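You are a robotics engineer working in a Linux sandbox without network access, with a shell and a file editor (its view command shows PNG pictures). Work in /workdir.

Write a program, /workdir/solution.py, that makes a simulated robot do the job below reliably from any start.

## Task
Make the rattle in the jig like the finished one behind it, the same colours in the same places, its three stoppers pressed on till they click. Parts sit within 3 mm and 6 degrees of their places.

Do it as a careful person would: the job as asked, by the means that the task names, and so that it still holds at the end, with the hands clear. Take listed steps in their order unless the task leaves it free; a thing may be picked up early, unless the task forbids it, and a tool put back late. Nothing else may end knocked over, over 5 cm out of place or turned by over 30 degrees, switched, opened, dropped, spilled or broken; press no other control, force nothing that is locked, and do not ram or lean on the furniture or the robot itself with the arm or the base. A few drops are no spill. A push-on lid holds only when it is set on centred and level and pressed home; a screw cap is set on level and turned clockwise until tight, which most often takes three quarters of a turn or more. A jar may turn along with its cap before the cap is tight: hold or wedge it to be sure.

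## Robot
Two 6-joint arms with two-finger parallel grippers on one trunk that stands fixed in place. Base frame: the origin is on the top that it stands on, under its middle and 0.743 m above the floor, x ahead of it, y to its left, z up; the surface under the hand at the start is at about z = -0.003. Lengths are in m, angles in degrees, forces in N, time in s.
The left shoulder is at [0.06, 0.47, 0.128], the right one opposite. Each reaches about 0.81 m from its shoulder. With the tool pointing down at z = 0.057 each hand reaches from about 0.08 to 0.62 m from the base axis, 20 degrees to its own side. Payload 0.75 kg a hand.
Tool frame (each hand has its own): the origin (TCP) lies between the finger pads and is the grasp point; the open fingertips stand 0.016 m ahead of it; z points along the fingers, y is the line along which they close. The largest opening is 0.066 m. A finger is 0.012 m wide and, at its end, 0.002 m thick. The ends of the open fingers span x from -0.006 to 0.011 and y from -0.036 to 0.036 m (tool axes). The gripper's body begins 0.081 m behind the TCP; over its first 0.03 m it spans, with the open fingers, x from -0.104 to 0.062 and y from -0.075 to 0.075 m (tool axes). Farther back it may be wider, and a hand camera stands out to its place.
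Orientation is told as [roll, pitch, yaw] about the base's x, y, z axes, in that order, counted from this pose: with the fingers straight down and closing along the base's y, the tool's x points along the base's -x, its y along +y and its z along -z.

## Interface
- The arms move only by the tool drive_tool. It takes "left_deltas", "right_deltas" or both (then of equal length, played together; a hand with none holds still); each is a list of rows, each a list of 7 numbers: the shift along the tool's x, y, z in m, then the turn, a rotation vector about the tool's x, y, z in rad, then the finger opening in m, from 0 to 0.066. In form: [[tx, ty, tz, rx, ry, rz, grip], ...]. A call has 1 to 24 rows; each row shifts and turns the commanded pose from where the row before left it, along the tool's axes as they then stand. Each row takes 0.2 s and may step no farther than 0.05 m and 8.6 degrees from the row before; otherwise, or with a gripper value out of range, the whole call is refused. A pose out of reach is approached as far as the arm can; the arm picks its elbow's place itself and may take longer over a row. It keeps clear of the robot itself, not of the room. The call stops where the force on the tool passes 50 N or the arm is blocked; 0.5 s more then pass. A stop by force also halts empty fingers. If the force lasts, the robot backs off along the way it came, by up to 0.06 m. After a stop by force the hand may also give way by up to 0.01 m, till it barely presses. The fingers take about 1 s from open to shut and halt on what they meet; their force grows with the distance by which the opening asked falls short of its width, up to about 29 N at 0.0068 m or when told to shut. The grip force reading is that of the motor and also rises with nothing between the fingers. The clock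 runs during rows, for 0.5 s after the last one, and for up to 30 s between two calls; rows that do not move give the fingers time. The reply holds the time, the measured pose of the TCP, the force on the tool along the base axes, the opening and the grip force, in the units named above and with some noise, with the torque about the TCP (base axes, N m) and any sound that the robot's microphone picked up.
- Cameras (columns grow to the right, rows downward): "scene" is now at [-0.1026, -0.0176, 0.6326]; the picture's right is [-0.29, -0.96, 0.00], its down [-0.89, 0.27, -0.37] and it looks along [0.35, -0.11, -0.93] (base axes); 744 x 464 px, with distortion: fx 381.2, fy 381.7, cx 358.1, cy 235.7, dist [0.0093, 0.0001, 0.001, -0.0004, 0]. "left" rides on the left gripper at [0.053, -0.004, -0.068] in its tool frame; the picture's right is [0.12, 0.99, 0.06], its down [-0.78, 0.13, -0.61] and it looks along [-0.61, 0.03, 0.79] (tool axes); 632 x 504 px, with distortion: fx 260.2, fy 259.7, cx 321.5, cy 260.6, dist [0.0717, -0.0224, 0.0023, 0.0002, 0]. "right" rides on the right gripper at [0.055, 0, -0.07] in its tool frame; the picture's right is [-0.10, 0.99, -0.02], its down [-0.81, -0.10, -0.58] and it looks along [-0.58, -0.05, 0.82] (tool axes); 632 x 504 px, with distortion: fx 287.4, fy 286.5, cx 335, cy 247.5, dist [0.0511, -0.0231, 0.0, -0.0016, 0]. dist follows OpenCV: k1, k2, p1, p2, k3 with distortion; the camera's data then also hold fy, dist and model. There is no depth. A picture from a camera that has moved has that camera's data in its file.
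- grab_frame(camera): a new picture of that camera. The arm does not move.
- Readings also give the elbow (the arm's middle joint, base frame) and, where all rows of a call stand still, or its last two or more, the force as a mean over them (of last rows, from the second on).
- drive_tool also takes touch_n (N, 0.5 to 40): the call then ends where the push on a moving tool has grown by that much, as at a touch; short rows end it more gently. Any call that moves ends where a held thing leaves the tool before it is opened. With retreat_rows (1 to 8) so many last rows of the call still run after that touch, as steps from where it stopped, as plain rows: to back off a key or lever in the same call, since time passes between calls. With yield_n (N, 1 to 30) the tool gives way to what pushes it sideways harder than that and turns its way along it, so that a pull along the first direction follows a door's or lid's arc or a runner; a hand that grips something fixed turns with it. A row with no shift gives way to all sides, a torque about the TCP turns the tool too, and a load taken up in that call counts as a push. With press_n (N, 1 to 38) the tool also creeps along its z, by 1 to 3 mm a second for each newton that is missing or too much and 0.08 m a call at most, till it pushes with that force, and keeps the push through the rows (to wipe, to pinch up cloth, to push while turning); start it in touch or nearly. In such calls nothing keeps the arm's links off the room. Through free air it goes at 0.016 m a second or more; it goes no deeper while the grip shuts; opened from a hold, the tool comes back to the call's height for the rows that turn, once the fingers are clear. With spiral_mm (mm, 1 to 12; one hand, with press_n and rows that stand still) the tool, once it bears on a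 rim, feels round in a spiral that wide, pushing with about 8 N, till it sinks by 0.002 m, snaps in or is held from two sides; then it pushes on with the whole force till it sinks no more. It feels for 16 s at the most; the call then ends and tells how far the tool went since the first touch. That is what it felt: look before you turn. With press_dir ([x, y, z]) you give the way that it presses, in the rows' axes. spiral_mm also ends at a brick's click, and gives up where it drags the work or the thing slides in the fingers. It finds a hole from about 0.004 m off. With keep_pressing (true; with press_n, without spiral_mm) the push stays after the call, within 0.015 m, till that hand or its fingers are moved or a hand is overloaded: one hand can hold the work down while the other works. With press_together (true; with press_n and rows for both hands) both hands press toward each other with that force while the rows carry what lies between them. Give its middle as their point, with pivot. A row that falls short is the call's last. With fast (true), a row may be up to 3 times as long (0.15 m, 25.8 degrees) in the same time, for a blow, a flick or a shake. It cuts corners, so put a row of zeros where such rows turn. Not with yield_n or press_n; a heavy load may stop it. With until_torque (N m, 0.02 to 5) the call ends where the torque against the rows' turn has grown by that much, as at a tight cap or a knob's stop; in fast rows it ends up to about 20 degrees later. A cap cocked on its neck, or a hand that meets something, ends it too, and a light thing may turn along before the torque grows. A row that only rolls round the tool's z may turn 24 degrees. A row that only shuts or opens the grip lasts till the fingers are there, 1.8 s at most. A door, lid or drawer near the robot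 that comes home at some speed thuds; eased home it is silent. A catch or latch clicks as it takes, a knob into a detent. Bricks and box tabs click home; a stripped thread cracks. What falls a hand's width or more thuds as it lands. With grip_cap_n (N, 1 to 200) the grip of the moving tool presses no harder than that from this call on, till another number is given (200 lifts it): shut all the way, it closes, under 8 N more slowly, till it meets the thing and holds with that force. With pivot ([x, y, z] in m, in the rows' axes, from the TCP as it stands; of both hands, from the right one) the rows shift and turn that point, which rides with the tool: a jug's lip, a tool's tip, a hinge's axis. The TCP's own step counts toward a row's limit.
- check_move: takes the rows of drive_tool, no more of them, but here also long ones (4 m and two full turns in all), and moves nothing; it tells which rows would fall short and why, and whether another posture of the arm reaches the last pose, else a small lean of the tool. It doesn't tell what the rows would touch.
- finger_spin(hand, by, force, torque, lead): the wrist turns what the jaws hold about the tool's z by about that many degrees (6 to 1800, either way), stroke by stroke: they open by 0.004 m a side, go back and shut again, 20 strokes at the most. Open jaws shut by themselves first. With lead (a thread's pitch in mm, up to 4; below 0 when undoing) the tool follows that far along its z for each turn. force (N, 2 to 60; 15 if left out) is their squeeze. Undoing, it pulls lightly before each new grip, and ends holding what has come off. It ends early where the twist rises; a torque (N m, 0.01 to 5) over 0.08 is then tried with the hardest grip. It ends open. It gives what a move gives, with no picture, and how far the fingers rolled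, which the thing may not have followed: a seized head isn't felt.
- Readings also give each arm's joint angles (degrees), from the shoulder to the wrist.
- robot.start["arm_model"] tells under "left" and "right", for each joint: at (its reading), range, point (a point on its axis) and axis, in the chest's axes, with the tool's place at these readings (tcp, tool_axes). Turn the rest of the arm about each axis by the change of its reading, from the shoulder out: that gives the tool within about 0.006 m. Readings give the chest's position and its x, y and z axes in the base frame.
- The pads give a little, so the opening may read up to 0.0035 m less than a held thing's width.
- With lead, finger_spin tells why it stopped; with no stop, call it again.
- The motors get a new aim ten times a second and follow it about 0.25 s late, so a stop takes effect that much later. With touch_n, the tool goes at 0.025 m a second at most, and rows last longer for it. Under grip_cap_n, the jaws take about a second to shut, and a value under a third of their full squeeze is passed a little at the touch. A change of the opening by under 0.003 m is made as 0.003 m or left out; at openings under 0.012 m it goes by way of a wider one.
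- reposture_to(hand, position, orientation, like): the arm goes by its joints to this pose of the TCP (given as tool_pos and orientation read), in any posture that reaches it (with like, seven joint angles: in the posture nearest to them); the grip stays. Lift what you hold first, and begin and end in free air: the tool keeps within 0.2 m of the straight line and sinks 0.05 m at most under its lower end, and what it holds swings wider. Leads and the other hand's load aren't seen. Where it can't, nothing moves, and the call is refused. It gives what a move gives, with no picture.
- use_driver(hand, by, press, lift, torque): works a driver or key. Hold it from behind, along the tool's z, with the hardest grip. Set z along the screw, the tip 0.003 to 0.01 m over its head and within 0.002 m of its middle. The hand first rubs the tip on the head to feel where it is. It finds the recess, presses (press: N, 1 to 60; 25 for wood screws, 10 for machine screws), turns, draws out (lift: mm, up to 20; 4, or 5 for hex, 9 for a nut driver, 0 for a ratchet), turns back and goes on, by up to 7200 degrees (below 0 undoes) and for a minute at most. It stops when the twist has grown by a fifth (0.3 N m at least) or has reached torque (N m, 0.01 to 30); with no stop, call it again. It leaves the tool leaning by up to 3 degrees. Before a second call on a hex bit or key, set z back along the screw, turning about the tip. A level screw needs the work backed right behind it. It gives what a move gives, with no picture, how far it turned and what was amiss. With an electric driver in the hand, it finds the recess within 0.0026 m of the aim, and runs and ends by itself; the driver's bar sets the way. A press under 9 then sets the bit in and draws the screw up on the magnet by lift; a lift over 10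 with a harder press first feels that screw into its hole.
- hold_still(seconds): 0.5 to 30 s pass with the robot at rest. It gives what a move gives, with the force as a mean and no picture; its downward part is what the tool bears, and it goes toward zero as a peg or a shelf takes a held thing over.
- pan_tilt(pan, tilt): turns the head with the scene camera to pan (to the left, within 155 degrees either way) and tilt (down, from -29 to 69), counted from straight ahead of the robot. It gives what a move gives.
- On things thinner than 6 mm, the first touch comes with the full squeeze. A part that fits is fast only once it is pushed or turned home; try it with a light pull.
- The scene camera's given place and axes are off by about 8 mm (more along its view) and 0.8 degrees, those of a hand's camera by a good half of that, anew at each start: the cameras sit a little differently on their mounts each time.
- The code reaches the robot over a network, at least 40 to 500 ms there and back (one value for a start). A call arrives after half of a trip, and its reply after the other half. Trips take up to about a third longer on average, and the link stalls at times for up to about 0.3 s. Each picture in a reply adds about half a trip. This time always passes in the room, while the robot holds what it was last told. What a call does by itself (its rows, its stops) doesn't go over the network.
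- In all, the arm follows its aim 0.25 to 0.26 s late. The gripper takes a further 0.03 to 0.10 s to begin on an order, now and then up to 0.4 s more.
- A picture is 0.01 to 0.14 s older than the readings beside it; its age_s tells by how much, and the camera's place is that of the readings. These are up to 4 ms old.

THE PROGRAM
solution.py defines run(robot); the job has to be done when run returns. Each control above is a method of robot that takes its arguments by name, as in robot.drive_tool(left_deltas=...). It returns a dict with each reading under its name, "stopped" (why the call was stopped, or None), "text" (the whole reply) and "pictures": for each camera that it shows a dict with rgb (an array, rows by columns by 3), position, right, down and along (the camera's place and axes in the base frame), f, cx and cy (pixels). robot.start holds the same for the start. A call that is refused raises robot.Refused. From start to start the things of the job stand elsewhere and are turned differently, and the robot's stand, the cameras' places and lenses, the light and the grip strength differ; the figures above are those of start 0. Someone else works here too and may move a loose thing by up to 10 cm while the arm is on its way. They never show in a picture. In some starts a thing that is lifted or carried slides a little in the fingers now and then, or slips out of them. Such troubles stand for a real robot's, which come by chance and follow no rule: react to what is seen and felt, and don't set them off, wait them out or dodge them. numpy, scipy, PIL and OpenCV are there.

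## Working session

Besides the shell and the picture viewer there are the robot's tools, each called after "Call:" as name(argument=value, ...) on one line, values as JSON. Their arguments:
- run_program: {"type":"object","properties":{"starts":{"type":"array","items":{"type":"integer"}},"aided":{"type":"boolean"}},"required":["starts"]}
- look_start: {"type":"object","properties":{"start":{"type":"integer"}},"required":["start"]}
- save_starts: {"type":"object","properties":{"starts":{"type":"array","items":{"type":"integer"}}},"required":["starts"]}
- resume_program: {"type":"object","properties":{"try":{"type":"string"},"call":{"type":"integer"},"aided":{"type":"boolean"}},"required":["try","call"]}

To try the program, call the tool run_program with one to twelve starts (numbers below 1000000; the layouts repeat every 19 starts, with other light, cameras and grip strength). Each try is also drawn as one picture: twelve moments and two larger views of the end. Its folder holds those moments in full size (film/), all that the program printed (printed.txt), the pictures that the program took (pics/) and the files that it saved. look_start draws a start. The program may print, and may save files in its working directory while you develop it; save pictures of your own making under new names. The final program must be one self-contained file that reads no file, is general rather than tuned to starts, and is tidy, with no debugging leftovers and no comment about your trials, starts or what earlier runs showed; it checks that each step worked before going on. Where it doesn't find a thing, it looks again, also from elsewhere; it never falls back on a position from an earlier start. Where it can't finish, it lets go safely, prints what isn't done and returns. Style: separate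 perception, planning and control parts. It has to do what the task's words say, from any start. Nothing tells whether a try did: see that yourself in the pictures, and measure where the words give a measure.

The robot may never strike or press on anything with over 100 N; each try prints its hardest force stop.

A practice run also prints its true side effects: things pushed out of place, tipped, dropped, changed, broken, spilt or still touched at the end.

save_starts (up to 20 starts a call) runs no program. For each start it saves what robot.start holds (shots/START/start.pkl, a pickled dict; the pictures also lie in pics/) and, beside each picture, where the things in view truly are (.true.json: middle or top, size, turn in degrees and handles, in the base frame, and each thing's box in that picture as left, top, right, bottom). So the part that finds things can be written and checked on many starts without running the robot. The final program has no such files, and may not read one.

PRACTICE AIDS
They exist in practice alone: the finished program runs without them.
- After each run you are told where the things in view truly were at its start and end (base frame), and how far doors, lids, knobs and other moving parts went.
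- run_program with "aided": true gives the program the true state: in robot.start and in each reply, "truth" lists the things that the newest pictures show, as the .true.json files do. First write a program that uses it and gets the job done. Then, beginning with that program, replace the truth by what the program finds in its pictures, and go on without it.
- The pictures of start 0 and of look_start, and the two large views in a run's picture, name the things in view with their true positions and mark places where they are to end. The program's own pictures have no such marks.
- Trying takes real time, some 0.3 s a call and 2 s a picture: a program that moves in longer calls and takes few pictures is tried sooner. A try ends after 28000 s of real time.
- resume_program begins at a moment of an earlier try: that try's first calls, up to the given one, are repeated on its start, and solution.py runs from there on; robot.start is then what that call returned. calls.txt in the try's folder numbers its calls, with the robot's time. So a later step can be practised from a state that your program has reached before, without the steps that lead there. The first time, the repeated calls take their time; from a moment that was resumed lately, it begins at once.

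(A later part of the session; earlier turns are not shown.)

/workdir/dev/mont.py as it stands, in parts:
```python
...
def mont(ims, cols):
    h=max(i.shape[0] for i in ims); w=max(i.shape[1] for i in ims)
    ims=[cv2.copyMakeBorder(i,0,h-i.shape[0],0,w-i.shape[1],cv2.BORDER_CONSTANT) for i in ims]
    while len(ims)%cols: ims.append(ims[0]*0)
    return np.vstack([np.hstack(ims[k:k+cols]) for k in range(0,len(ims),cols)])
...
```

```bash
cd /workdir && sed -n 1345,1700p solution.py
```

```text
# ======================================================================================
# Control
# ======================================================================================


class Mishap(Exception):
    """A step did not work out; it may be tried again."""


class NoWay(Mishap):
    """The arm cannot get to a place."""


def read_pose(reply, side):
    rotation = Rotation.from_euler("xyz", reply[f"{side}_orientation"], degrees=True).as_matrix()
    return frame(rotation @ FINGERS_DOWN, reply[f"{side}_tool_pos"])


class Arm:
    """Moves one hand to true poses, allowing for the joints' offsets and their friction."""

    PLAY = np.radians([0.12, 0.27, 0.32, 0.1, 0.14, 0.1])  # how far a moving joint trails its command
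    PLAY_BY_REACH = np.radians([0, 1.55, 0, 0, 0, 0])
    SAG = np.radians([0, 0, 0.33, 0, 0, 0])  # how far a joint gives way under the arm's weight
    SAG_BY_REACH = np.radians([0, 2.75, 0, 0, 0, 0])
    STIFFNESS = np.array([100, 290, 250, 80, 50, 10])  # N m per radian
    HIGH_ENOUGH = 0.22

    def __init__(self, robot, side, calibration):
        self.robot, self.side, self.calibration = robot, side, calibration
        self.kinematics = calibration.kinematics[side]
        self.reply = robot.start
        self.command = read_pose(self.reply, side)
        self.width = min(self.opening, MAX_OPENING)
        self.lag = np.zeros(6)
        self.closed = self.clicked = False

    @property
    def opening(self):
        return self.reply[f"{self.side}_opening"]

    @property
    def gripping(self):
        return self.opening > self.width + 2 * MM

    @property
    def push(self):
        return self.reply[f"{self.side}_ft_force"][2]

    @property
    def joints(self):
        return self.kinematics.inverse(read_pose(self.reply, self.side))

    @property
    def pose(self):
        return self.kinematics.forward(self.joints + self.calibration.offsets(self.side))

    @property
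    def bias(self):
        """How far each joint is off its command, beyond what its play and its sag explain."""
        return wrap(self.kinematics.inverse(self.command) - self.joints - self.lag + self.sag(self.pose))

    def reach(self, pose):
        return length((pose[:3, 3] - self.kinematics.shoulder)[:2])

    def sag(self, pose):
        return self.SAG + self.SAG_BY_REACH * self.reach(pose)

    def anchor(self):
        """Command the present pose outright, so that it is known where the rows count from."""
        command = self.kinematics.forward(self.joints + self.lag - self.sag(self.pose))
        orientation = Rotation.from_matrix(command[:3, :3] @ FINGERS_DOWN.T).as_euler("xyz", degrees=True)
        with contextlib.suppress(self.robot.Refused):
            self.reply = self.robot.reposture_to(hand=self.side, position=command[:3, 3].tolist(),
                                                 orientation=orientation.tolist(),
                                                 like=self.reply[f"{self.side}_joint angles"])
            self.command = command

    def drive(self, commands, **options):
        """Send commanded poses as rows, cut into steps that the robot accepts."""
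        poses = [self.command]
        for command in commands:
            step = invert(poses[-1]) @ command
            count = int(max(length(step[:3, 3]) / 0.048, length(turn_vector(step[:3, :3])) / (8.4 * DEG))) + 1
            poses += [blend(poses[-1], command, (k + 1) / count) for k in range(count)]
        steps = [invert(before) @ after for before, after in zip(poses, poses[1:])]
        rows = [np.r_[step[:3, 3], turn_vector(step[:3, :3]), self.width].tolist() for step in steps]
        self.command = poses[-1]
        for first in range(0, len(rows), 24):
            self.reply = self.robot.drive_tool(**{f"{self.side}_deltas": rows[first:first + 24]}, **options)
            self.clicked |= any(sound in str(self.reply.get("heard")) for sound in ("snap", "click"))
            trouble = self.reply["stopped"] or next((key for key in self.reply if "out of reach" in key), None)
            if trouble:
                self.command, self.lag = read_pose(self.reply, self.side), np.zeros(6)
                raise (Mishap if self.reply["stopped"] else NoWay)(trouble)

    def follow(self, path):
        """Pass through true poses; each joint's command leads it by its play."""
        joints, bias, commands = self.joints, np.clip(self.bias, -4 * DEG, 4 * DEG), []
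        for pose in path:
            target = self.kinematics.inverse(pose) - self.calibration.offsets(self.side)
            play = self.PLAY + self.PLAY_BY_REACH * self.reach(pose)
            self.lag = np.clip(self.lag + 8 * (target - joints), -play, play)
            lead = bias + self.lag - self.sag(pose)
            commands.append(self.kinematics.forward(self.kinematics.confined(target + lead)))
            joints = target
        self.drive(commands)

    def glide(self, goal, step=8 * MM):
        """Go straight to a pose in steps of the given length."""
        start = self.pose
        count = int(length((goal - start)[:3, 3]) / step) + 1
        self.follow([blend(start, goal, (k + 1) / count) for k in range(count)])

    def travel(self, path, goal):
        """Follow a long path through free air, then come down on the goal."""
        if abs(self.bias).max() > 1.3 * DEG:  # the robot may have cut rows short without telling
            self.anchor()
        self.follow(path)
        self.glide(goal, 15 * MM)

    def settle(self, goal, sideways=0.8 * MM, upward=1.0 * MM):
        """Correct the pose till the fingertips are where the goal has them; the wrist does the last bit."""
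        for _ in range(8):
            pose = self.pose
            miss = apply(goal, PAD) - apply(pose, PAD)
            if miss[2] < 0 and self.push > 15:
                break
            if abs(miss[2]) > upward or length(miss[:2]) > max(3 * MM, sideways):
                self.follow([goal])
            elif length(miss[:2]) > sideways:
                wrist = apply(pose, -self.kinematics.links[2] * UP)
                lever = apply(pose, PAD) - wrist
                self.follow([frame(turn_between(lever, lever + miss * [1, 1, 0]), wrist) @ shifted(pose, -wrist)])
            else:
                break

    def set_width(self, width, squeeze=200):
        """Move the fingers and wait till they are there or have met something."""
        self.closed = width <= self.width if self.closed else width < self.width
        self.width = float(np.clip(width, 0, MAX_OPENING))
        for _ in range(6):
            before = self.opening
            self.drive([self.command] * 3, grip_cap_n=squeeze)
            if min(abs(self.opening - before), abs(self.opening - self.width)) < 1 * MM:
                break

    def raised(self, height, way=UP):
        return shifted(self.pose, way * np.clip(self.HIGH_ENOUGH - self.pose[2, 3], 0, height))

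    def rise(self, height=0.03):
        self.glide(self.raised(height))

    @contextlib.contextmanager
    def pressing(self, hardest):
        """Push straight down, ever harder, till there is a click or the push is so hard; ease off afterwards.

        Each joint is wound up by the torque that the push asks of it, so that the fingertips do not drag.
        """
        start, joints = self.kinematics.inverse(self.command), self.kinematics.inverse(self.pose)
        levers = np.array([(apply(self.pose, TIP) - apply(self.kinematics.forward(joints + step), TIP))[2] / 1e-5
                           for step in 1e-5 * np.eye(6)])
        for force in np.arange(4, 64, 4):
            if self.clicked or self.push > hardest:
                break
            self.drive([self.kinematics.forward(start + force * levers / self.STIFFNESS)])
        try:
            yield
        finally:
            self.drive([blend(self.command, self.kinematics.forward(start), share) for share in (0.25, 0.5, 0.75, 1)])

    def look(self):
        """A new view of the hand's camera, with the fingers hidden."""
        view = View(self.side, self.robot.grab_frame(camera=self.side)["pictures"][self.side])
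        view.opening = self.opening
        self.calibration.place(view)
        return view.without(finger_bodies(view))


# ======================================================================================
# The job
# ======================================================================================

SQUEEZES = {CAP: (6, 12), BEAD: (20,), STOPPER: (20,)}  # newtons, in stages
LIGHT_GRIP = 3
PINCH = (24, 1)  # hard, to shut against the table's friction, then light, lest the cone be squeezed out
HOLD_DOWN = 20  # keeps pinching fingertips from riding up the cone
HARDEST_PUSH = 43
PROBES = np.array([[0, 0], [0, 0], [0, -1.5], [0, 1.5], [-1.5, 0], [1.5, 0]]) * MM  # aims around a pin, miss by miss


class GiveUp(Exception):
    """The job cannot be finished."""


class Assembler:
    def __init__(self, robot):
        start = robot.start
        kinematics = {side: Kinematics(start["arm_model"][side], start["chest position"]) for side in SIDES}
        brackets = {side: invert(read_pose(start, side)) @ View(side, start["pictures"][side]).nominal
                    for side in SIDES}
        self.robot = robot
        self.calibration = Calibration(kinematics, brackets)
        self.bench = Bench(self.calibration)
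        self.planner = Planner(self.bench)
        self.arms = {side: Arm(robot, side, self.calibration) for side in SIDES}
        self.parked = set()
        self.arm = self.arms["right"]
        self.held = None  # the part in the working hand, in the tool's frame
        self.passed = None  # a part that has just been laid on the handle
        self.unchecked = False  # whether a part has been at a pin since that pin was last looked at
        self.setbacks = 0
        self.misses = 0  # how often the present part has missed its pin
        self.tried = []  # the places at which the hands have reached for the present part
        self.pattern = None

    @property
    def variation(self):
        """An angle that changes with each setback, so that a step is not tried the same way again."""
        return (0, 35, -35, 70, -70)[self.setbacks % 5] * DEG

    @property
    def standard(self):
        """How well a first fit must match the picture; less well after a setback, for the light may be poor."""
        return 0.6 - 0.05 * self.setbacks

    # ---- moving about

    def go(self, poses, width=None):
        """Take the working arm to one of the first of these poses to which there is a clear path."""
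        arm = self.arm
        width = arm.width if width is None else width
        for pose in itertools.compress(poses, (rank < 4 or rank % 7 == 0 for rank in range(60))):
            path = self.planner.route(arm.side, arm.pose, pose, max(width, arm.opening))
            if path is not None:
                self.parked.discard(arm.side)
                arm.width = min(width, MAX_OPENING)
                arm.travel(path, pose)
                return pose
        raise NoWay(f"the {arm.side} arm has no clear way")

    def park(self, *sides):
        for side in sorted(set(sides) - self.parked):
            self.arm = self.arms[side]
            self.go(self.planner.parkings(side))
            self.parked.add(side)

    def work_with(self, side):
        self.park(*set(SIDES) - {side})
        self.arm = self.arms[side]
        return self.arm

    def hand_view(self, point, yaw, height, behind, aside=0.0):
        """A view of a point by the working hand, or None if the hand cannot get there."""
        try:
            self.go(self.planner.viewpoints(self.arm.side, point, yaw, height, behind, aside), MAX_OPENING)
        except NoWay:
            return None
        return self.arm.look()

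    def head_view(self, pan=0.0, tilt=60.0):
        self.robot.pan_tilt(pan=pan, tilt=tilt)
        view = View("scene", self.robot.grab_frame(camera="scene")["pictures"]["scene"])
        self.calibration.place(view)
        return view

    # ---- getting ready

    def find_jig_and_stand(self):
        for side, arm in self.arms.items():
            arm.anchor()
            raised = arm.raised(0.02)
            drawn_in = self.planner.drawn_in(side, self.planner.bearing(side, raised[:3, 3]))
            arm.follow(self.planner.swing(side, raised, drawn_in, 0)[1:])
        for pan, tilt in HEAD_POSES:
            view = self.head_view(pan, tilt)
            if self.calibration.find_jig(view, self.standard) and self.bench.find_stand(view, self.standard - 0.25):
                return True
        self.setbacks += 1
        return False

    def calibrate(self, side):
        """Show a hand's camera the jig from several sides."""
        self.work_with(side)
        calibration = self.calibration
        near, far = (0.09, 0.0) if side == self.planner.threading_side() else (-0.09, -0.03)
        views, fitted, before = [], 0, (calibration.state, calibration.covariance)
        for x, swerve, height in ((near, 0, 0.22), (far, 60, 0.18), (near, 120, 0.18),
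                                  (near, -60, 0.18), (far, -100, 0.18), (far, 30, 0.25),
                                  (near, -30, 0.25), (near, 90, 0.2), (far, 0, 0.18)):
            point = apply(calibration.jig(), [x, 0, PADDLE_TOP])
            yaw = self.planner.bearing(side, point) + swerve * DEG + self.variation
            view = self.hand_view(point, yaw, height, height / 4)
            if view is not None:
                views.append(view)
                fitted += calibration.track_jig(view, self.standard, first=fitted == 0) is not None
            if fitted >= 5:
                break
        if fitted >= 4 and calibration.learn_from_fingers(views):
            return True
        calibration.state, calibration.covariance = before
        self.setbacks += 1
        return False

    def read_pattern(self):
        """Read the finished rattle's colours till two views agree."""
        self.work_with(self.planner.threading_side())
        readings = []
        for swerve, behind in ((0, 0.18), (12, 0.18), (-12, 0.18), (0, 0.22), (25, 0.22), (-25, 0.22), (0, 0.26)):
            stand = self.bench.stand
            point = apply(stand @ ON_STAND, [PIN_X[1], 0, SEATS[1]])
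            view = self.hand_view(point, heading(stand[:, 1]) + swerve * DEG, 0.55 * behind, behind)
            self.pattern = self.bench.read_pattern(view) if view and self.bench.find_stand(view) else None
            if self.pattern and self.pattern in readings:
                return True
            readings.append(self.pattern)
        return False

    def survey(self, pan=0.0, tilt=60.0):
        """Look over the whole table with the head camera; tells whether parts may lie on it."""
        self.park(*SIDES)
        view = self.head_view(pan, tilt)
        self.calibration.learn_from_jig(view)
        self.bench.find_boards(view)
        self.bench.spot_parts(view)
        return bool(self.bench.parts)

    # ---- finding a part

    def inspect(self, point, height=0.135):
        """Look at a place from two sides; gives the parts that are seen there."""
        self.work_with(self.planner.side_for(point))
        yaw = self.planner.bearing(self.arm.side, point) + self.variation
        views = [self.hand_view(point, yaw, height, height / 5, aside) for aside in (-0.03, 0.03)]
        return self.bench.examine(views, point) if all(views) else []

    def follow_leads(self, colour):
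        """Visit the places where the map has a part of this colour; gives the first that is there, or None."""
        def promise(part):
            return part.score - sum(length(part.centre - place) < 0.015 for place in self.tried)

        for _ in range(8):
            leads = [part for part in self.bench.parts if part.colour == colour]
            if not leads:
                break
            lead = max(leads, key=promise)
            for part in sorted(self.inspect(lead.centre), key=lambda part: length(part.centre - lead.centre)):
                if (part.colour == colour and length(part.centre - lead.centre) < 0.03
                        and self.planner.side_for(part.centre, self.arm.side) == self.arm.side):
                    return part
            lead.score -= 0.4
            self.bench.parts = [part for part in self.bench.parts if part is not lead] + [lead] * int(lead.score > 3)
            self.setbacks += 1
        return None

    def find(self, colour):
```

```bash
cd /workdir && sed -n 1700,1980p solution.py
```

```text
    def find(self, colour):
        """A loose part of this colour, with the hand that is to take it at work."""
        if self.passed is not None:
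            part, self.passed = self.passed, None
            self.work_with(self.planner.threading_side())
            return part
        searches = [functools.partial(self.survey, *angles) for angles in HEAD_POSES]
        searches += [functools.partial(self.inspect, point, 0.18) for point in self.planner.sweep(SHAPES[colour])]
        for search in searches:
            part = self.follow_leads(colour)
            if part is not None:
                part.score = JUST_HANDLED
                self.tried.append(part.centre)
                return part
            self.bench.missing = colour
            search()
        raise GiveUp(f"no {colour} {SHAPES[colour].name} was found")

    # ---- handling a part

    def sight(self, part, search):
        """The part as the working hand sees it now."""
        view = self.arm.look()
        if self.planner.on_rest(part.centre):
            self.calibration.learn_from_jig(view.without([part.points], 10))
        part = refit(view, part, np.radians([2, 2, 8]), 1.2 * MM, search)
        if part is None:
            raise Mishap("the part is no longer where it was")
        return part

    def approach(self, part):
        """Bring the open fingers over a part; gives the grasp that they are set for."""
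        for rough in (False, True):
            for grasp in self.planner.grasps(self.arm.side, part, facing(self.arm.pose) + self.variation, rough)[:16:2]:
                try:
                    self.go([backed_off(grasp.pose, 22 * MM)], grasp.opening)
                    return grasp
                except NoWay:
                    continue
        raise Mishap("there is no room for the fingers")

    def straddle(self, part, grasp):
        """Lower the open fingers around a part, evenly on both sides; gives the part as last seen."""
        arm, planner = self.arm, self.planner

        def pose_for(seen):
            return shifted(grasp.pose, planner.grip_point(seen) - planner.grip_point(part))

        near = self.sight(part, 8 * MM)
        arm.settle(backed_off(pose_for(near), 15 * MM), 1 * MM, 3 * MM)
        if grasp.pinch:
            arm.settle(backed_off(pose_for(near), 4 * MM), 1 * MM, 2 * MM)
            arm.set_width(2 * part.radius + 6 * MM)
            arm.glide(shifted(pose_for(near), -UP * 2 * MM), 2 * MM)
            return self.sight(near, 4 * MM)
        arm.glide(pose_for(near), 4 * MM)
        for _ in range(4):
            near = self.sight(near, 4 * MM)
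            miss = apply(invert(arm.pose) @ pose_for(near), PAD) - PAD
            if (abs(miss) < np.array([1.5, 0.7 if part.shape is CAP else 1.2, 1.5]) * MM).all():
                break
            arm.settle(pose_for(near), 0.7 * MM, 1.3 * MM)
        return near

    def close_on(self, part, squeezes, tolerance):
        arm, width = self.arm, 2 * part.radius
        for squeeze in squeezes:
            arm.set_width(width - 7 * MM, squeeze)
            if arm.opening > width + tolerance:  # the fingertips may be dragging on the table
                arm.set_width(width - 7 * MM)
                arm.set_width(width - 7 * MM, squeeze)
            if abs(arm.opening - width) > tolerance:
                raise Mishap("the fingers have not closed squarely on the part")

    def pick(self, part):
        arm = self.arm
        grasp = self.approach(part)
        near = self.straddle(part, grasp)
        with arm.pressing(HOLD_DOWN) if grasp.pinch else contextlib.nullcontext():
            self.close_on(part, PINCH if grasp.pinch else SQUEEZES[part.shape], (5 if grasp.rough else 2.7) * MM)
        held = near.seen_in(invert(arm.pose))
        held.pose[1, 3] = 0
        if held.shape is BEAD and held.axis[2] > 0:
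            held.pose = held.pose @ frame(turn(y=np.pi))
        self.held = held
        self.bench.parts.remove(part)
        arm.rise()
        self.check_held()

    def check_held(self):
        """See how the held part sits in the fingers; gives the view with that part hidden."""
        view = self.arm.look()
        part = refit(view, self.held.seen_in(view.tool), 4 * DEG, 0.7 * MM, 6 * MM)
        if part is None or not self.arm.gripping:
            raise Mishap("the part does not sit in the fingers")
        if part.score > min(self.held.score, 0.7):  # a poorer fit tells only that the part is still there
            self.held = part.seen_in(invert(view.tool))
        return view.without([part.points])

    def let_go(self):
        self.arm.set_width(2 * self.held.radius + 12 * MM)
        self.held = None
        self.arm.rise(0.025)

    def lay(self, poses, drag=0.0):
        """Lay the held part down with the hand in one of these poses.

        With a drag, the hand comes down on a slant, from so far ahead to so far behind. A bottle top
        that is lightly held on its edge then catches on the table and swings top side up.
        """
        arm, held = self.arm, self.held
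        low = shifted(self.go(shifted(pose, UP * 0.02) for pose in poses), -UP * 0.02)
        ahead = drag * unit(held.seen_in(low).axis * [1, 1, 0])
        arm.settle(shifted(low, ahead + UP * (8 * MM + drag / 3)), 1.5 * MM + drag / 8, 3 * MM)
        if drag:
            arm.set_width(arm.width, LIGHT_GRIP)
        arm.glide(shifted(low, -ahead), 4 * MM)
        arm.settle(shifted(low, -ahead), 2.5 * MM + drag / 4, 1.5 * MM)
        dropped = shifted(arm.pose @ held.pose, UP * (low - arm.pose)[2, 3])
        self.bench.parts.append(Thing(held.colour, dropped, JUST_HANDLED, np.eye(3) * (3 * MM) ** 2))
        self.let_go()

    def set_down(self):
        """Leave the held part upright for the threading hand: a bottle top on the handle, else on the table."""
        planner, side, held, rest = self.planner, self.arm.side, self.held, self.bench.rest
        taken = any(part.score > SEEN_TWICE and planner.on_rest(part.centre) for part in self.bench.parts)
        if held.shape is CAP and held.axis[2] < -np.cos(40 * DEG) and not taken:
            along = rest[:3, 0] * np.sign(rest[:3, 0] @ (rest[:3, 3] - planner.shoulder(side)))
            with contextlib.suppress(NoWay):
                self.lay(planner.carries(side, held, rest[:3, 3], heading(along), 20 * DEG))
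                self.passed = self.bench.parts[-1]
        elif held.shape is CAP and held.axis[2] > 0.3:
            self.lay(planner.on_edge(side, held), DRAG)
        if self.held is not None:
            self.lay(planner.on_table(side, held))

    def recover(self):
        """After a mishap: empty the hand and raise it. A part that it has lost is sought under it first."""
        arm, held = self.arm, self.held
        if held is not None and arm.gripping:
            arm.rise()
            self.set_down()
            return
        self.held = None
        under_hand = [*apply(arm.pose, PAD)[:2], self.calibration.table + 10 * MM]
        arm.set_width(arm.width + 18 * MM * arm.closed)
        arm.glide(arm.raised(0.03, -arm.pose[:3, 2]))
        if held is not None:
            self.survey()
            self.bench.missing = held.colour
            self.bench.parts.append(Thing(held.colour, frame(origin=under_hand), JUST_HANDLED))

    # ---- at the jig

    def find_stick(self, view):
        stick = self.calibration.track_jig(view)
        if stick is None:
            raise Mishap("the jig is not in view")
        return stick

    def aim(self, pin):
        """The tool's pose in which the mouth of the held part's hole meets the pin's tip, by a new view."""
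        along, across = PROBES[self.misses % len(PROBES)]
        tip = apply(self.find_stick(self.check_held()), [PIN_X[pin] + along, across, PIN_TOP])
        mouth = self.held.centre + self.held.axis * self.held.half * (1 if self.held.shape is CAP else -1)
        return frame(self.arm.pose[:3, :3], tip) @ frame(origin=-mouth)

    def thread(self, pin):
        """Bring the held part over a pin, centre it again as the tip enters, and slide it down."""
        arm, jig = self.arm, self.calibration.jig()
        point = apply(jig, [PIN_X[pin], 8 * MM, PIN_TOP]) + UP * 0.018
        self.go(self.planner.carries(arm.side, self.held, point, heading(jig[:, 1]), 4 * DEG))
        goal, grasped = self.aim(pin), self.held
        arm.clicked, self.unchecked = False, True
        for _ in range(4):
            arm.glide(shifted(goal, UP * 11 * MM))
            arm.settle(shifted(goal, UP * 3 * MM), 1.5 * MM, 1.5 * MM)
            goal = self.aim(pin)
            arm.settle(shifted(goal, UP * 3 * MM), 0.6 * MM, 2 * MM)
            arm.glide(shifted(goal, -UP * 2 * MM), 2 * MM)
            arm.settle(shifted(goal, -UP * 2 * MM), 1.5 * MM, 4 * MM)
            arm.glide(shifted(goal, -UP * 10 * MM), 2 * MM)
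            goal = goal if arm.clicked else self.aim(pin)
            miss = (goal - arm.pose)[:3, 3]
            if arm.clicked or (miss[2] > 4.5 * MM and length(miss[:2]) < 4.5 * MM):
                self.let_go()
                return
            self.misses += 1
            arm.rise(max(miss[2], 0) + 3 * MM)
            if length(self.held.centre - grasped.centre) > 1.2 * MM:
                raise Mishap("the pin has pushed the part askew in the fingers")
        raise Mishap("the part does not go on the pin")

    def seated(self, colour, pin, needed):
        """Whether a part of this colour shows so much of its outline in the next place on a pin."""
        arm = self.work_with(self.planner.threading_side())
        jig, place = self.calibration.jig(), seat(pin, self.calibration.filled[pin])
        point = (jig @ place)[:3, 3]
        others = (self.hand_view(point, heading(jig[:, 1]) + swerve, 0.13, 0.04) for swerve in (0.4, -0.4))
        for view in filter(None, itertools.chain([arm.look()], others)):
            stick = self.calibration.track_jig(view) if length(view.pose[:3, 3] - point) < 0.22 else None
            if stick is not None:
                expected = Thing(colour, stick @ place)
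                part = refit(view, expected, 3 * DEG, [0.7 * MM, 0.7 * MM, 4 * MM], 5 * MM, needed)
                if (part and length(part.centre - expected.centre) < 5 * MM
                        and not (part.shape is BEAD and mere_ring(view, part))):
                    return True
        return False

    def mount(self, colour, pin):
        """Take a part one stage on, to the threading hand or onto the pin; tells whether it is seated."""
        doubtful = self.unchecked
        if not doubtful:
            self.pick(self.find(colour))
            if self.arm.side != self.planner.threading_side() or self.held.axis[2] > -np.cos(26 * DEG):
                self.set_down()
                return False
            self.thread(pin)
        seated, self.unchecked = self.seated(colour, pin, 0.7 if doubtful else 0.35), False
        self.calibration.filled[pin] += seated
        return seated

    def press_home(self, pin):
        """Press the stopper on a pin with both fingertips; tells whether it has clicked."""
        arm = self.arm
        if not arm.clicked:
            arm.set_width(4.5 * MM)
            top = apply(self.find_stick(arm.look()) @ seat(pin, 3), UP * (STOPPER.half + 1.5 * MM))
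            poses = [hand_pose(top, facing(arm.pose), own=TIP), frame(arm.pose[:3, :3], top) @ frame(origin=-TIP)]
            pose = poses[0] if self.planner.reaches(arm.side, poses[0], 0.03) else poses[1]
            arm.settle(shifted(pose, UP * 4 * MM), 0.8 * MM, 2 * MM)
            arm.glide(shifted(pose, -UP * 3 * MM), 2 * MM)
            with arm.pressing(HARDEST_PUSH):
                pass
            arm.rise(0.02)
        return arm.clicked

    # ---- the whole job

    def insist(self, failure, step, *arguments, times=4):
        """Repeat a step till it tells that it has worked, and put the hand in order after each mishap."""
        self.setbacks, self.misses, self.tried, upset = 0, 0, [], False
        for _ in range(times):
            try:
                if upset:
                    self.recover()
                upset = False
                if step(*arguments):
                    return
            except Mishap:
                self.setbacks, upset = self.setbacks + 1, True
        raise GiveUp(failure)

    def assemble(self):
        self.insist("the jig and the finished rattle were not found", self.find_jig_and_stand)
        for side in sorted(SIDES, key=lambda side: side != self.planner.threading_side()):
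            self.insist(f"the {side} hand's camera could not be calibrated", self.calibrate, side)
        self.insist("the finished rattle's colours could not be read", self.read_pattern)
        self.insist("the table could not be looked over", self.survey)
        for layer, pin in itertools.product(range(4), range(3)):
            colour, self.bench.missing = self.pattern[pin][layer], None
            failure = f"the {colour} {LAYERS[layer].name} did not get onto pin {pin + 1}"
            self.insist(failure, self.mount, colour, pin, times=30)
            if LAYERS[layer] is STOPPER:
                self.insist(f"the stopper on pin {pin + 1} did not click", self.press_home, pin, times=6)

    def withdraw(self):
        """Leave both hands empty and clear of the work."""
        if self.held is not None or self.arm.closed:
            self.recover()
        self.park(*SIDES)
        return True


def run(robot):
    job = Assembler(robot)
    for stage in (job.assemble, functools.partial(job.insist, "the hands could not be drawn back", job.withdraw)):
        try:
            stage()
        except Exception as failure:  # whatever has gone wrong, the hands must still let go and draw back
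            print(f"Not done: {failure}. The three pins hold {job.calibration.filled} of their 4 parts each.")
```

Call:
run_program(starts=[244,245,246,247,248,249,250,251])

```text
start 244: the program ran to its end; ended at 1161 s after 853 calls; force stops 0; side effects: none; picture: runs/066_start244/film.png
truly, at the start (base frame, m): red bottle top middle [0.431, 0.155, 0.019], turned 79.0 degrees; white bead middle [0.408, -0.072, 0.001], turned 84.0 degrees; yellow bottle top middle [0.354, 0.282, 0.019], turned -89.0 degrees; green bottle top middle [0.36, 0.214, 0.019], turned 78.0 degrees; black bead middle [0.23, -0.155, 0.002], turned 180.0 degrees; red bottle top middle [0.424, 0.285, 0.019], turned 75.0 degrees; yellow bottle top middle [0.364, 0.149, 0.019], turned -75.0 degrees; blue bead middle [0.197, -0.427, 0.014], turned -151.0 degrees; green bottle top middle [0.429, 0.221, 0.019], turned -90.0 degrees; stopper middle [0.239, -0.242, 0.014], turned -70.0 degrees; stopper middle [0.246, -0.279, 0.014], turned -138.0 degrees; stopper middle [0.274, -0.356, 0.014], turned 99.0 degrees; finished rattle middle [0.515, -0.014, 0.102], turned -88.0 degrees; rattle stick middle [0.285, -0.022, 0.032], turned -88.0 degrees; bottle top board middle [0.393, 0.218, 0.007], turned -86.0 degrees; bead board middle [0.226, -0.325, 0.003], turned -79.0 degrees
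truly, at the end (base frame, m): red bottle top middle [0.288, -0.068, 0.039], turned 131.0 degrees; yellow bottle top middle [0.284, 0.001, 0.039], turned 129.0 degrees; green bottle top middle [0.288, -0.138, 0.039], turned -59.0 degrees; black bead middle [0.286, -0.069, 0.032], turned -167.0 degrees; red bottle top middle [0.284, 0.0, 0.02], turned -75.0 degrees; yellow bottle top middle [0.288, -0.138, 0.02], turned 176.0 degrees; blue bead middle [0.289, -0.138, 0.032], turned -176.0 degrees; green bottle top middle [0.286, -0.069, 0.02], turned 65.0 degrees; stopper middle [0.285, 0.0, 0.06], turned -150.0 degrees; stopper middle [0.287, -0.069, 0.06], turned 143.0 degrees; stopper middle [0.289, -0.138, 0.06], turned 69.0 degrees; bead board middle [0.226, -0.325, 0.003], turned -79.0 degrees; bottle top board middle [0.393, 0.218, 0.007], turned -86.0 degrees

start 245: the program ran to its end; ended at 887 s after 656 calls; force stops 0; side effects: none; picture: runs/066_start245/film.png
truly, at the start (base frame, m): red bottle top middle [0.279, 0.281, 0.021], turned 133.0 degrees; white bead middle [0.47, -0.37, 0.016], turned 32.0 degrees; yellow bottle top middle [0.309, 0.224, 0.021], turned 111.0 degrees; green bottle top middle [0.244, 0.191, 0.021], turned -50.0 degrees; black bead middle [0.206, -0.144, 0.003], turned -58.0 degrees; red bottle top middle [0.339, 0.162, 0.021], turned 101.0 degrees; yellow bottle top middle [0.216, 0.252, 0.021], turned -94.0 degrees; blue bead middle [0.327, -0.26, 0.014], turned 80.0 degrees; green bottle top middle [0.276, 0.132, 0.021], turned -65.0 degrees; stopper middle [0.441, -0.321, 0.016], turned 161.0 degrees; stopper middle [0.403, -0.444, 0.016], turned -118.0 degrees; stopper middle [0.502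, -0.432, 0.016], turned -55.0 degrees; rattle stick middle [0.29, -0.092, 0.034], turned -85.0 degrees; finished rattle middle [0.519, -0.072, 0.103], turned -85.0 degrees; bottle top board middle [0.277, 0.207, 0.008], turned -64.0 degrees; bead board middle [0.423, -0.385, 0.004], turned -66.0 degrees
truly, at the end (base frame, m): red bottle top middle [0.296, -0.14, 0.041], turned 2.0 degrees; yellow bottle top middle [0.302, -0.209, 0.022], turned -31.0 degrees; green bottle top middle [0.302, -0.208, 0.041], turned -173.0 degrees; black bead middle [0.295, -0.14, 0.034], turned -125.0 degrees; red bottle top middle [0.29, -0.07, 0.022], turned -35.0 degrees; yellow bottle top middle [0.288, -0.07, 0.041], turned 149.0 degrees; blue bead middle [0.301, -0.209, 0.034], turned -31.0 degrees; green bottle top middle [0.296, -0.14, 0.022], turned 178.0 degrees; stopper middle [0.295, -0.14, 0.062], turned 171.0 degrees; stopper middle [0.301, -0.209, 0.062], turned -111.0 degrees; stopper middle [0.289, -0.07, 0.062], turned -54.0 degrees; bead board middle [0.423, -0.385, 0.004], turned -66.0 degrees; bottle top board middle [0.276, 0.208, 0.008], turned -64.0 degrees; rattle stick middle [0.291, -0.092, 0.034], turned -85.0 degrees

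start 246: the program ran to its end; ended at 834 s after 673 calls; force stops 0; side effects: none; picture: runs/066_start246/film.png
truly, at the start (base frame, m): red bottle top middle [0.344, 0.163, 0.022], turned 65.0 degrees; white bead middle [0.285, -0.215, 0.006], turned -172.0 degrees; yellow bottle top middle [0.394, 0.27, 0.022], turned -124.0 degrees; green bottle top middle [0.401, 0.137, 0.022], turned 67.0 degrees; black bead middle [0.328, -0.342, 0.006], turned -165.0 degrees; red bottle top middle [0.368, 0.216, 0.022], turned 57.0 degrees; yellow bottle top middle [0.426, 0.191, 0.022], turned -115.0 degrees; blue bead middle [0.324, -0.141, 0.006], turned 85.0 degrees; green bottle top middle [0.45, 0.245, 0.022], turned 64.0 degrees; stopper middle [0.178, -0.214, 0.017], turned -54.0 degrees; stopper middle [0.213, -0.286, 0.017], turned 136.0 degrees; stopper middle [0.219, -0.35, 0.017], turned -8.0 degrees; finished rattle middle [0.484, -0.071, 0.107], turned -95.0 degrees; rattle stick middle [0.255, -0.051, 0.033], turned -95.0 degrees; bottle top board middle [0.397, 0.203, 0.011], turned -114.0 degrees; bead board middle [0.197, -0.299, 0.007], turned -93.0 degrees
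truly, at the end (base frame, m): red bottle top middle [0.257, -0.032, 0.022], turned -68.0 degrees; white bead middle [0.258, -0.031, 0.033], turned 89.0 degrees; yellow bottle top middle [0.257, -0.031, 0.039], turned 78.0 degrees; green bottle top middle [0.247, -0.153, 0.039], turned 7.0 degrees; black bead middle [0.253, -0.093, 0.033], turned 172.0 degrees; red bottle top middle [0.252, -0.093, 0.039], turned -92.0 degrees; yellow bottle top middle [0.247, -0.154, 0.022], turned 69.0 degrees; blue bead middle [0.247, -0.154, 0.033], turned 16.0 degrees; green bottle top middle [0.253, -0.093, 0.022], turned -111.0 degrees; stopper middle [0.257, -0.031, 0.058], turned -121.0 degrees; stopper middle [0.252, -0.093, 0.058], turned 38.0 degrees; stopper middle [0.247, -0.154, 0.058], turned -121.0 degrees; bead board middle [0.197, -0.299, 0.007], turned -93.0 degrees; bottle top board middle [0.395, 0.205, 0.011], turned -114.0 degrees

start 247: the program ran to its end; ended at 919 s after 599 calls; force stops 0; side effects: none; picture: runs/066_start247/film.png
truly, at the start (base frame, m): red bottle top middle [0.127, 0.276, 0.021], turned 94.0 degrees; white bead middle [0.169, -0.35, 0.005], turned 107.0 degrees; yellow bottle top middle [0.142, 0.214, 0.021], turned -76.0 degrees; green bottle top middle [0.063, 0.257, 0.021], turned -68.0 degrees; black bead middle [0.358, -0.095, 0.005], turned -108.0 degrees; red bottle top middle [0.08, 0.199, 0.021], turned 112.0 degrees; yellow bottle top middle [0.095, 0.137, 0.021], turned 109.0 degrees; blue bead middle [0.318, -0.485, 0.005], turned -47.0 degrees; green bottle top middle [0.158, 0.154, 0.021], turned 89.0 degrees; stopper middle [0.295, -0.258, 0.017], turned -97.0 degrees; stopper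 middle [0.259, -0.337, 0.017], turned -16.0 degrees; stopper middle [0.268, -0.42, 0.017], turned 8.0 degrees; finished rattle middle [0.462, -0.057, 0.105], turned -86.0 degrees; rattle stick middle [0.232, -0.073, 0.034], turned -86.0 degrees; bead board middle [0.267, -0.344, 0.006], turned -79.0 degrees; bottle top board middle [0.112, 0.205, 0.01], turned -75.0 degrees
truly, at the end (base frame, m): red bottle top middle [0.233, -0.052, 0.022], turned -10.0 degrees; white bead middle [0.232, -0.052, 0.033], turned 64.0 degrees; yellow bottle top middle [0.242, -0.183, 0.022], turned 179.0 degrees; green bottle top middle [0.237, -0.119, 0.022], turned -159.0 degrees; black bead middle [0.237, -0.118, 0.033], turned 93.0 degrees; red bottle top middle [0.236, -0.118, 0.04], turned 22.0 degrees; yellow bottle top middle [0.232, -0.053, 0.04], turned -29.0 degrees; blue bead middle [0.241, -0.184, 0.033], turned -42.0 degrees; green bottle top middle [0.241, -0.183, 0.04], turned -16.0 degrees; stopper middle [0.241, -0.184, 0.06], turned -119.0 degrees; stopper middle [0.236, -0.118, 0.06], turned -45.0 degrees; stopper middle [0.231, -0.053, 0.06], turned 10.0 degrees; bead board middle [0.267, -0.344, 0.006], turned -79.0 degrees; bottle top board middle [0.11, 0.209, 0.01], turned -75.0 degrees; rattle stick middle [0.233, -0.073, 0.034], turned -86.0 degrees

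start 248: the program ran to its end; ended at 911 s after 692 calls; force stops 0; side effects: none; picture: runs/066_start248/film.png
truly, at the start (base frame, m): red bottle top middle [0.156, 0.203, 0.019], turned 99.0 degrees; white bead middle [0.224, -0.282, 0.003], turned -58.0 degrees; yellow bottle top middle [0.224, 0.255, 0.019], turned -94.0 degrees; green bottle top middle [0.212, 0.134, 0.019], turned 96.0 degrees; black bead middle [0.286, -0.155, 0.003], turned -159.0 degrees; red bottle top middle [0.149, 0.141, 0.019], turned -99.0 degrees; yellow bottle top middle [0.161, 0.262, 0.019], turned 83.0 degrees; blue bead middle [0.385, -0.374, 0.003], turned 17.0 degrees; green bottle top middle [0.219, 0.197, 0.019], turned 89.0 degrees; stopper middle [0.328, -0.301, 0.014], turned 105.0 degrees; stopper middle [0.373, -0.452, 0.003], turned 50.0 degrees; stopper middle [0.214, -0.551, 0.003], turned -74.0 degrees; finished rattle middle [0.439, -0.118, 0.104], turned -94.0 degrees; rattle stick middle [0.209, -0.104, 0.031], turned -94.0 degrees; bottle top board middle [0.187, 0.199, 0.007], turned -96.0 degrees; bead board middle [0.311, -0.358, 0.004], turned -84.0 degrees
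truly, at the end (base frame, m): red bottle top middle [0.208, -0.146, 0.037], turned -9.0 degrees; yellow bottle top middle [0.204, -0.21, 0.019], turned 138.0 degrees; green bottle top middle [0.207, -0.147, 0.019], turned -24.0 degrees; red bottle top middle [0.211, -0.085, 0.019], turned 152.0 degrees; yellow bottle top middle [0.212, -0.084, 0.037], turned -39.0 degrees; green bottle top middle [0.204, -0.209, 0.037], turned -33.0 degrees; stopper middle [0.207, -0.147, 0.056], turned -83.0 degrees; stopper middle [0.211, -0.084, 0.056], turned 126.0 degrees; stopper middle [0.203, -0.21, 0.056], turned -51.0 degrees; bead board middle [0.311, -0.358, 0.004], turned -84.0 degrees; bottle top board middle [0.187, 0.199, 0.007], turned -96.0 degrees; finished rattle middle [0.439, -0.118, 0.104], turned -94.0 degrees; rattle stick middle [0.21, -0.104, 0.031], turned -94.0 degrees

start 249: the program ran to its end; ended at 1072 s after 728 calls; force stops 0; side effects: none; picture: runs/066_start249/film.png
truly, at the start (base frame, m): red bottle top middle [0.362, 0.239, 0.021], turned -72.0 degrees; white bead middle [0.187, -0.338, 0.017], turned 72.0 degrees; yellow bottle top middle [0.301, 0.231, 0.021], turned -74.0 degrees; green bottle top middle [0.368, 0.178, 0.021], turned 108.0 degrees; black bead middle [0.304, -0.263, 0.005], turned -81.0 degrees; red bottle top middle [0.306, 0.173, 0.021], turned 109.0 degrees; yellow bottle top middle [0.373, 0.119, 0.021], turned -72.0 degrees; blue bead middle [0.435, -0.51, 0.005], turned -96.0 degrees; green bottle top middle [0.313, 0.113, 0.021], turned -90.0 degrees; stopper middle [0.243, -0.368, 0.017], turned -177.0 degrees; stopper middle [0.252, -0.429, 0.017], turned -34.0 degrees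; stopper middle [0.261, -0.463, 0.017], turned -52.0 degrees; rattle stick middle [0.325, -0.102, 0.033], turned -93.0 degrees; bottle top board middle [0.337, 0.175, 0.01], turned -84.0 degrees; finished rattle middle [0.555, -0.113, 0.106], turned -93.0 degrees; bead board middle [0.243, -0.413, 0.006], turned -88.0 degrees
truly, at the end (base frame, m): red bottle top middle [0.324, -0.146, 0.039], turned 177.0 degrees; yellow bottle top middle [0.326, -0.083, 0.039], turned 69.0 degrees; green bottle top middle [0.324, -0.144, 0.022], turned -110.0 degrees; black bead middle [0.324, -0.145, 0.033], turned -178.0 degrees; red bottle top middle [0.328, -0.083, 0.022], turned -28.0 degrees; yellow bottle top middle [0.322, -0.207, 0.022], turned 151.0 degrees; green bottle top middle [0.321, -0.208, 0.039], turned 70.0 degrees; stopper middle [0.326, -0.083, 0.058], turned 156.0 degrees; stopper middle [0.324, -0.145, 0.058], turned -49.0 degrees; stopper middle [0.321, -0.207, 0.058], turned -35.0 degrees; bead board middle [0.243, -0.413, 0.006], turned -88.0 degrees; bottle top board middle [0.337, 0.177, 0.01], turned -86.0 degrees; rattle stick middle [0.326, -0.102, 0.033], turned -92.0 degrees

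start 250: the program ran to its end; ended at 908 s after 599 calls; force stops 0; side effects: none; picture: runs/066_start250/film.png
truly, at the start (base frame, m): red bottle top middle [0.245, 0.157, 0.022], turned 65.0 degrees; white bead middle [0.251, -0.415, 0.005], turned -178.0 degrees; yellow bottle top middle [0.305, 0.221, 0.022], turned -107.0 degrees; green bottle top middle [0.243, 0.218, 0.022], turned 91.0 degrees; black bead middle [0.402, -0.295, 0.005], turned 116.0 degrees; red bottle top middle [0.241, 0.277, 0.022], turned 84.0 degrees; yellow bottle top middle [0.301, 0.282, 0.022], turned 117.0 degrees; blue bead middle [0.413, -0.473, 0.005], turned -2.0 degrees; green bottle top middle [0.309, 0.162, 0.022], turned -88.0 degrees; stopper middle [0.334, -0.244, 0.005], turned 46.0 degrees; stopper middle [0.345, -0.358, 0.017], turned -154.0 degrees; stopper middle [0.364, -0.455, 0.017], turned -165.0 degrees; finished rattle middle [0.503, -0.055, 0.106], turned -84.0 degrees; rattle stick middle [0.273, -0.077, 0.033], turned -84.0 degrees; bottle top board middle [0.275, 0.219, 0.01], turned -87.0 degrees; bead board middle [0.322, -0.376, 0.006], turned -83.0 degrees
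truly, at the end (base frame, m): red bottle top middle [0.273, -0.057, 0.022], turned -40.0 degrees; yellow bottle top middle [0.285, -0.182, 0.022], turned 129.0 degrees; green bottle top middle [0.284, -0.184, 0.04], turned -30.0 degrees; red bottle top middle [0.279, -0.119, 0.04], turned -39.0 degrees; yellow bottle top middle [0.273, -0.057, 0.04], turned -16.0 degrees; blue bead middle [0.285, -0.183, 0.033], turned 6.0 degrees; green bottle top middle [0.279, -0.12, 0.022], turned 142.0 degrees; stopper middle [0.284, -0.183, 0.059], turned -44.0 degrees; stopper middle [0.272, -0.057, 0.059], turned -102.0 degrees; stopper middle [0.278, -0.12, 0.059], turned -159.0 degrees; bead board middle [0.322, -0.376, 0.006], turned -83.0 degrees; bottle top board middle [0.273, 0.221, 0.01], turned -87.0 degrees; rattle stick middle [0.274, -0.076, 0.033], turned -84.0 degrees

start 251: the program ran to its end; ended at 1089 s after 763 calls; force stops 0; side effects: none; picture: runs/066_start251/film.png
truly, at the start (base frame, m): red bottle top middle [0.358, 0.355, 0.014], turned 73.0 degrees; white bead middle [0.187, -0.366, -0.002], turned 88.0 degrees; yellow bottle top middle [0.419, 0.297, 0.014], turned 93.0 degrees; green bottle top middle [0.359, 0.296, 0.014], turned -81.0 degrees; black bead middle [0.165, -0.209, -0.002], turned 60.0 degrees; red bottle top middle [0.419, 0.357, 0.014], turned 87.0 degrees; yellow bottle top middle [0.359, 0.237, 0.014], turned 88.0 degrees; blue bead middle [0.37, -0.265, -0.002], turned -117.0 degrees; green bottle top middle [0.421, 0.239, 0.014], turned -87.0 degrees; stopper middle [0.303, -0.202, 0.009], turned 116.0 degrees; stopper middle [0.304, -0.306, 0.009], turned -29.0 degrees; stopper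 middle [0.302, -0.425, -0.002], turned 3.0 degrees; finished rattle middle [0.483, -0.001, 0.099], turned -89.0 degrees; rattle stick middle [0.253, -0.004, 0.025], turned -89.0 degrees; bottle top board middle [0.389, 0.297, 0.003], turned -89.0 degrees; bead board middle [0.278, -0.284, -0.001], turned -87.0 degrees
truly, at the end (base frame, m): red bottle top middle [0.254, 0.017, 0.014], turned -81.0 degrees; white bead middle [0.254, 0.016, 0.025], turned 48.0 degrees; yellow bottle top middle [0.254, 0.017, 0.031], turned -58.0 degrees; green bottle top middle [0.255, -0.045, 0.014], turned 134.0 degrees; black bead middle [0.255, -0.046, 0.025], turned 6.0 degrees; red bottle top middle [0.255, -0.045, 0.031], turned -36.0 degrees; yellow bottle top middle [0.256, -0.107, 0.014], turned -58.0 degrees; blue bead middle [0.255, -0.108, 0.025], turned -156.0 degrees; green bottle top middle [0.256, -0.107, 0.031], turned 72.0 degrees; stopper middle [0.253, 0.016, 0.05], turned 71.0 degrees; stopper middle [0.254, -0.046, 0.05], turned -66.0 degrees; stopper middle [0.255, -0.108, 0.05], turned -73.0 degrees; bead board middle [0.278, -0.284, -0.001], turned -87.0 degrees; bottle top board middle [0.388, 0.299, 0.003], turned -88.0 degrees
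```

```bash
cd /workdir; for s in 244 245 246 247 248 249 250 251; do echo "== $s: $(cat runs/066_start$s/printed.txt | head -5)"; grep -c -i -E "snap|click" runs/066_start$s/calls.txt; grep -i -E "thud|left the|slip" runs/066_start$s/calls.txt | head -5; done; ls runs/066_start244 runs/066_start244/film; head -5 runs/066_start244/calls.txt; ls runs/066_start244/pics | tail -6; cat dev/mont.py
```

```text
== 244: 
0
== 245: 
0
== 246: 
0
== 247: 
0
== 248: 
0
== 249: 
0
== 250: 
0
== 251: 
0
runs/066_start244:
calls.txt
film
film.png
pics
printed.txt
solution.py

runs/066_start244/film:
00_0s.png
01_37s.png
02_87s.png
03_123s.png
04_198s.png
05_279s.png
06_433s.png
07_582s.png
08_721s.png
09_842s.png
10_1038s.png
11_1161s.png
1 0.8 s reposture_to
2 3.0 s drive_tool
3 3.8 s reposture_to
4 6.5 s drive_tool
5 7.6 s pan_tilt
897_right.json
897_right.png
901_right.json
901_right.png
907_right.json
907_right.png
import sys, cv2, numpy as np
def mont(ims, cols):
    h=max(i.shape[0] for i in ims); w=max(i.shape[1] for i in ims)
    ims=[cv2.copyMakeBorder(i,0,h-i.shape[0],0,w-i.shape[1],cv2.BORDER_CONSTANT) for i in ims]
    while len(ims)%cols: ims.append(ims[0]*0)
    return np.vstack([np.hstack(ims[k:k+cols]) for k in range(0,len(ims),cols)])
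if __name__=='__main__':
    # mont.py cols file[:x0,y0,x1,y1[:scale]] ...
    cols=int(sys.argv[1]); ims=[]
    for a in sys.argv[2:]:
        p=a.split(':'); im=cv2.imread(p[0])
        if len(p)>1 and p[1]:
            x0,y0,x1,y1=map(int,p[1].split(',')); im=im[y0:y1,x0:x1]
        if len(p)>2: im=cv2.resize(im,None,fx=float(p[2]),fy=float(p[2]),interpolation=cv2.INTER_CUBIC if float(p[2])>1 else cv2.INTER_AREA)
        ims.append(im)
    cv2.imwrite('/workdir/dev/v.png',mont(ims,cols))
```

View /workdir/runs/066_start248/film.png

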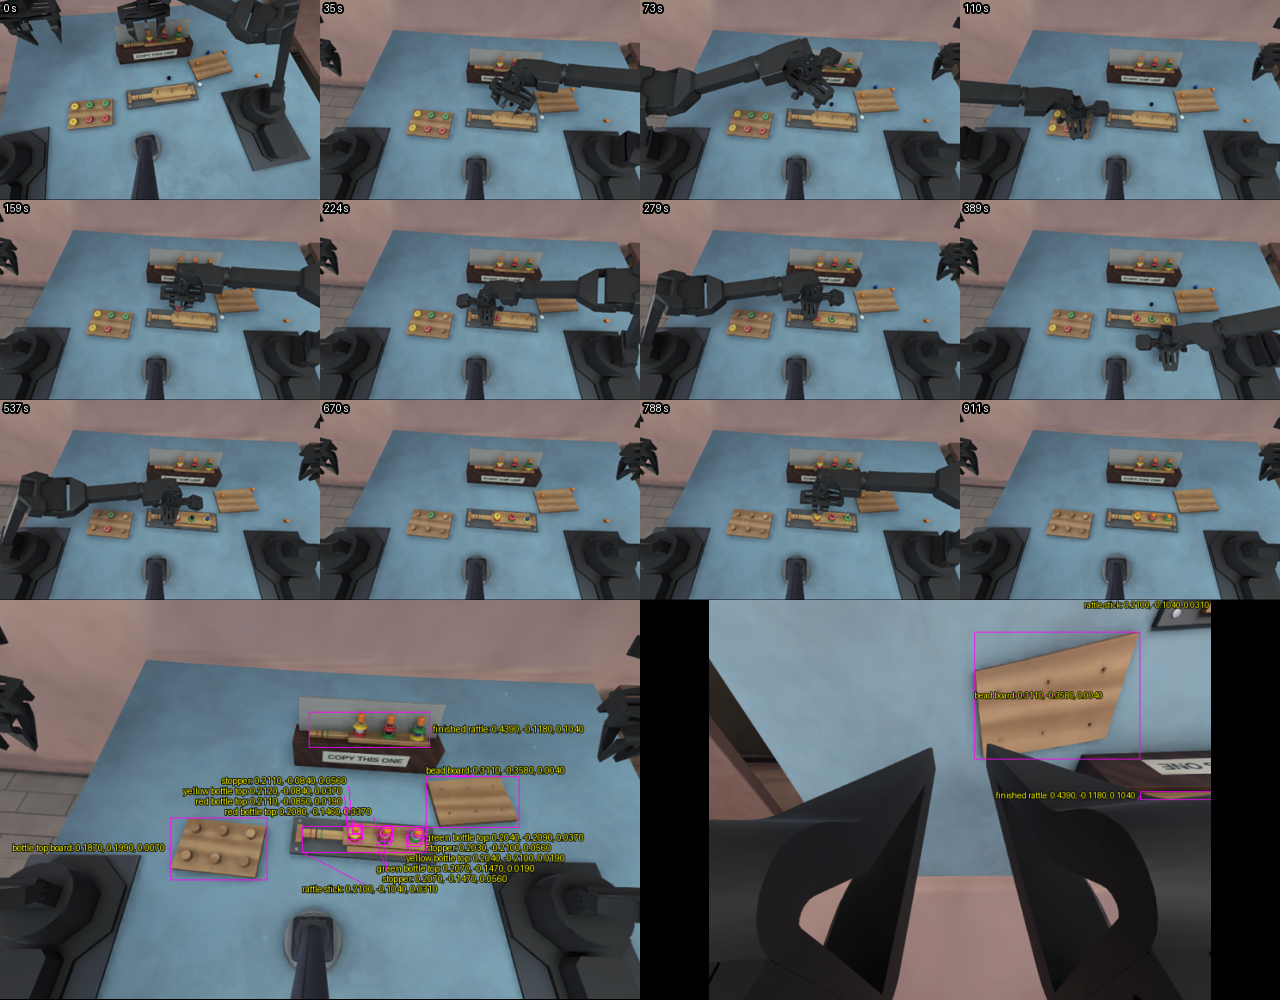

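```bash
cd /workdir && cat > dev/lastpics.py <<'E'
import sys, glob, cv2, numpy as np
sys.path.insert(0,'/workdir/dev')
from mont import mont
ims=[]
for d in sorted(glob.glob(f'/workdir/runs/{int(sys.argv[1]):03d}_start*')):
    fs=sorted(glob.glob(d+'/pics/*_right.png')+glob.glob(d+'/pics/*_left.png'),key=lambda f:int(f.split('/')[-1].split('_')[0]))
    im=cv2.imread(fs[int(sys.argv[2]) if len(sys.argv)>2 else -1])[90:340,60:460]
    im=cv2.resize(im,None,fx=1.6,fy=1.6,interpolation=cv2.INTER_CUBIC)
    cv2.putText(im,d.split('start')[-1],(5,22),0,0.8,(0,255,255),2); ims.append(im)
cv2.imwrite('/workdir/dev/v.png',mont(ims,2))
E
python3 dev/lastpics.py 66
```

```text
(no output)
```

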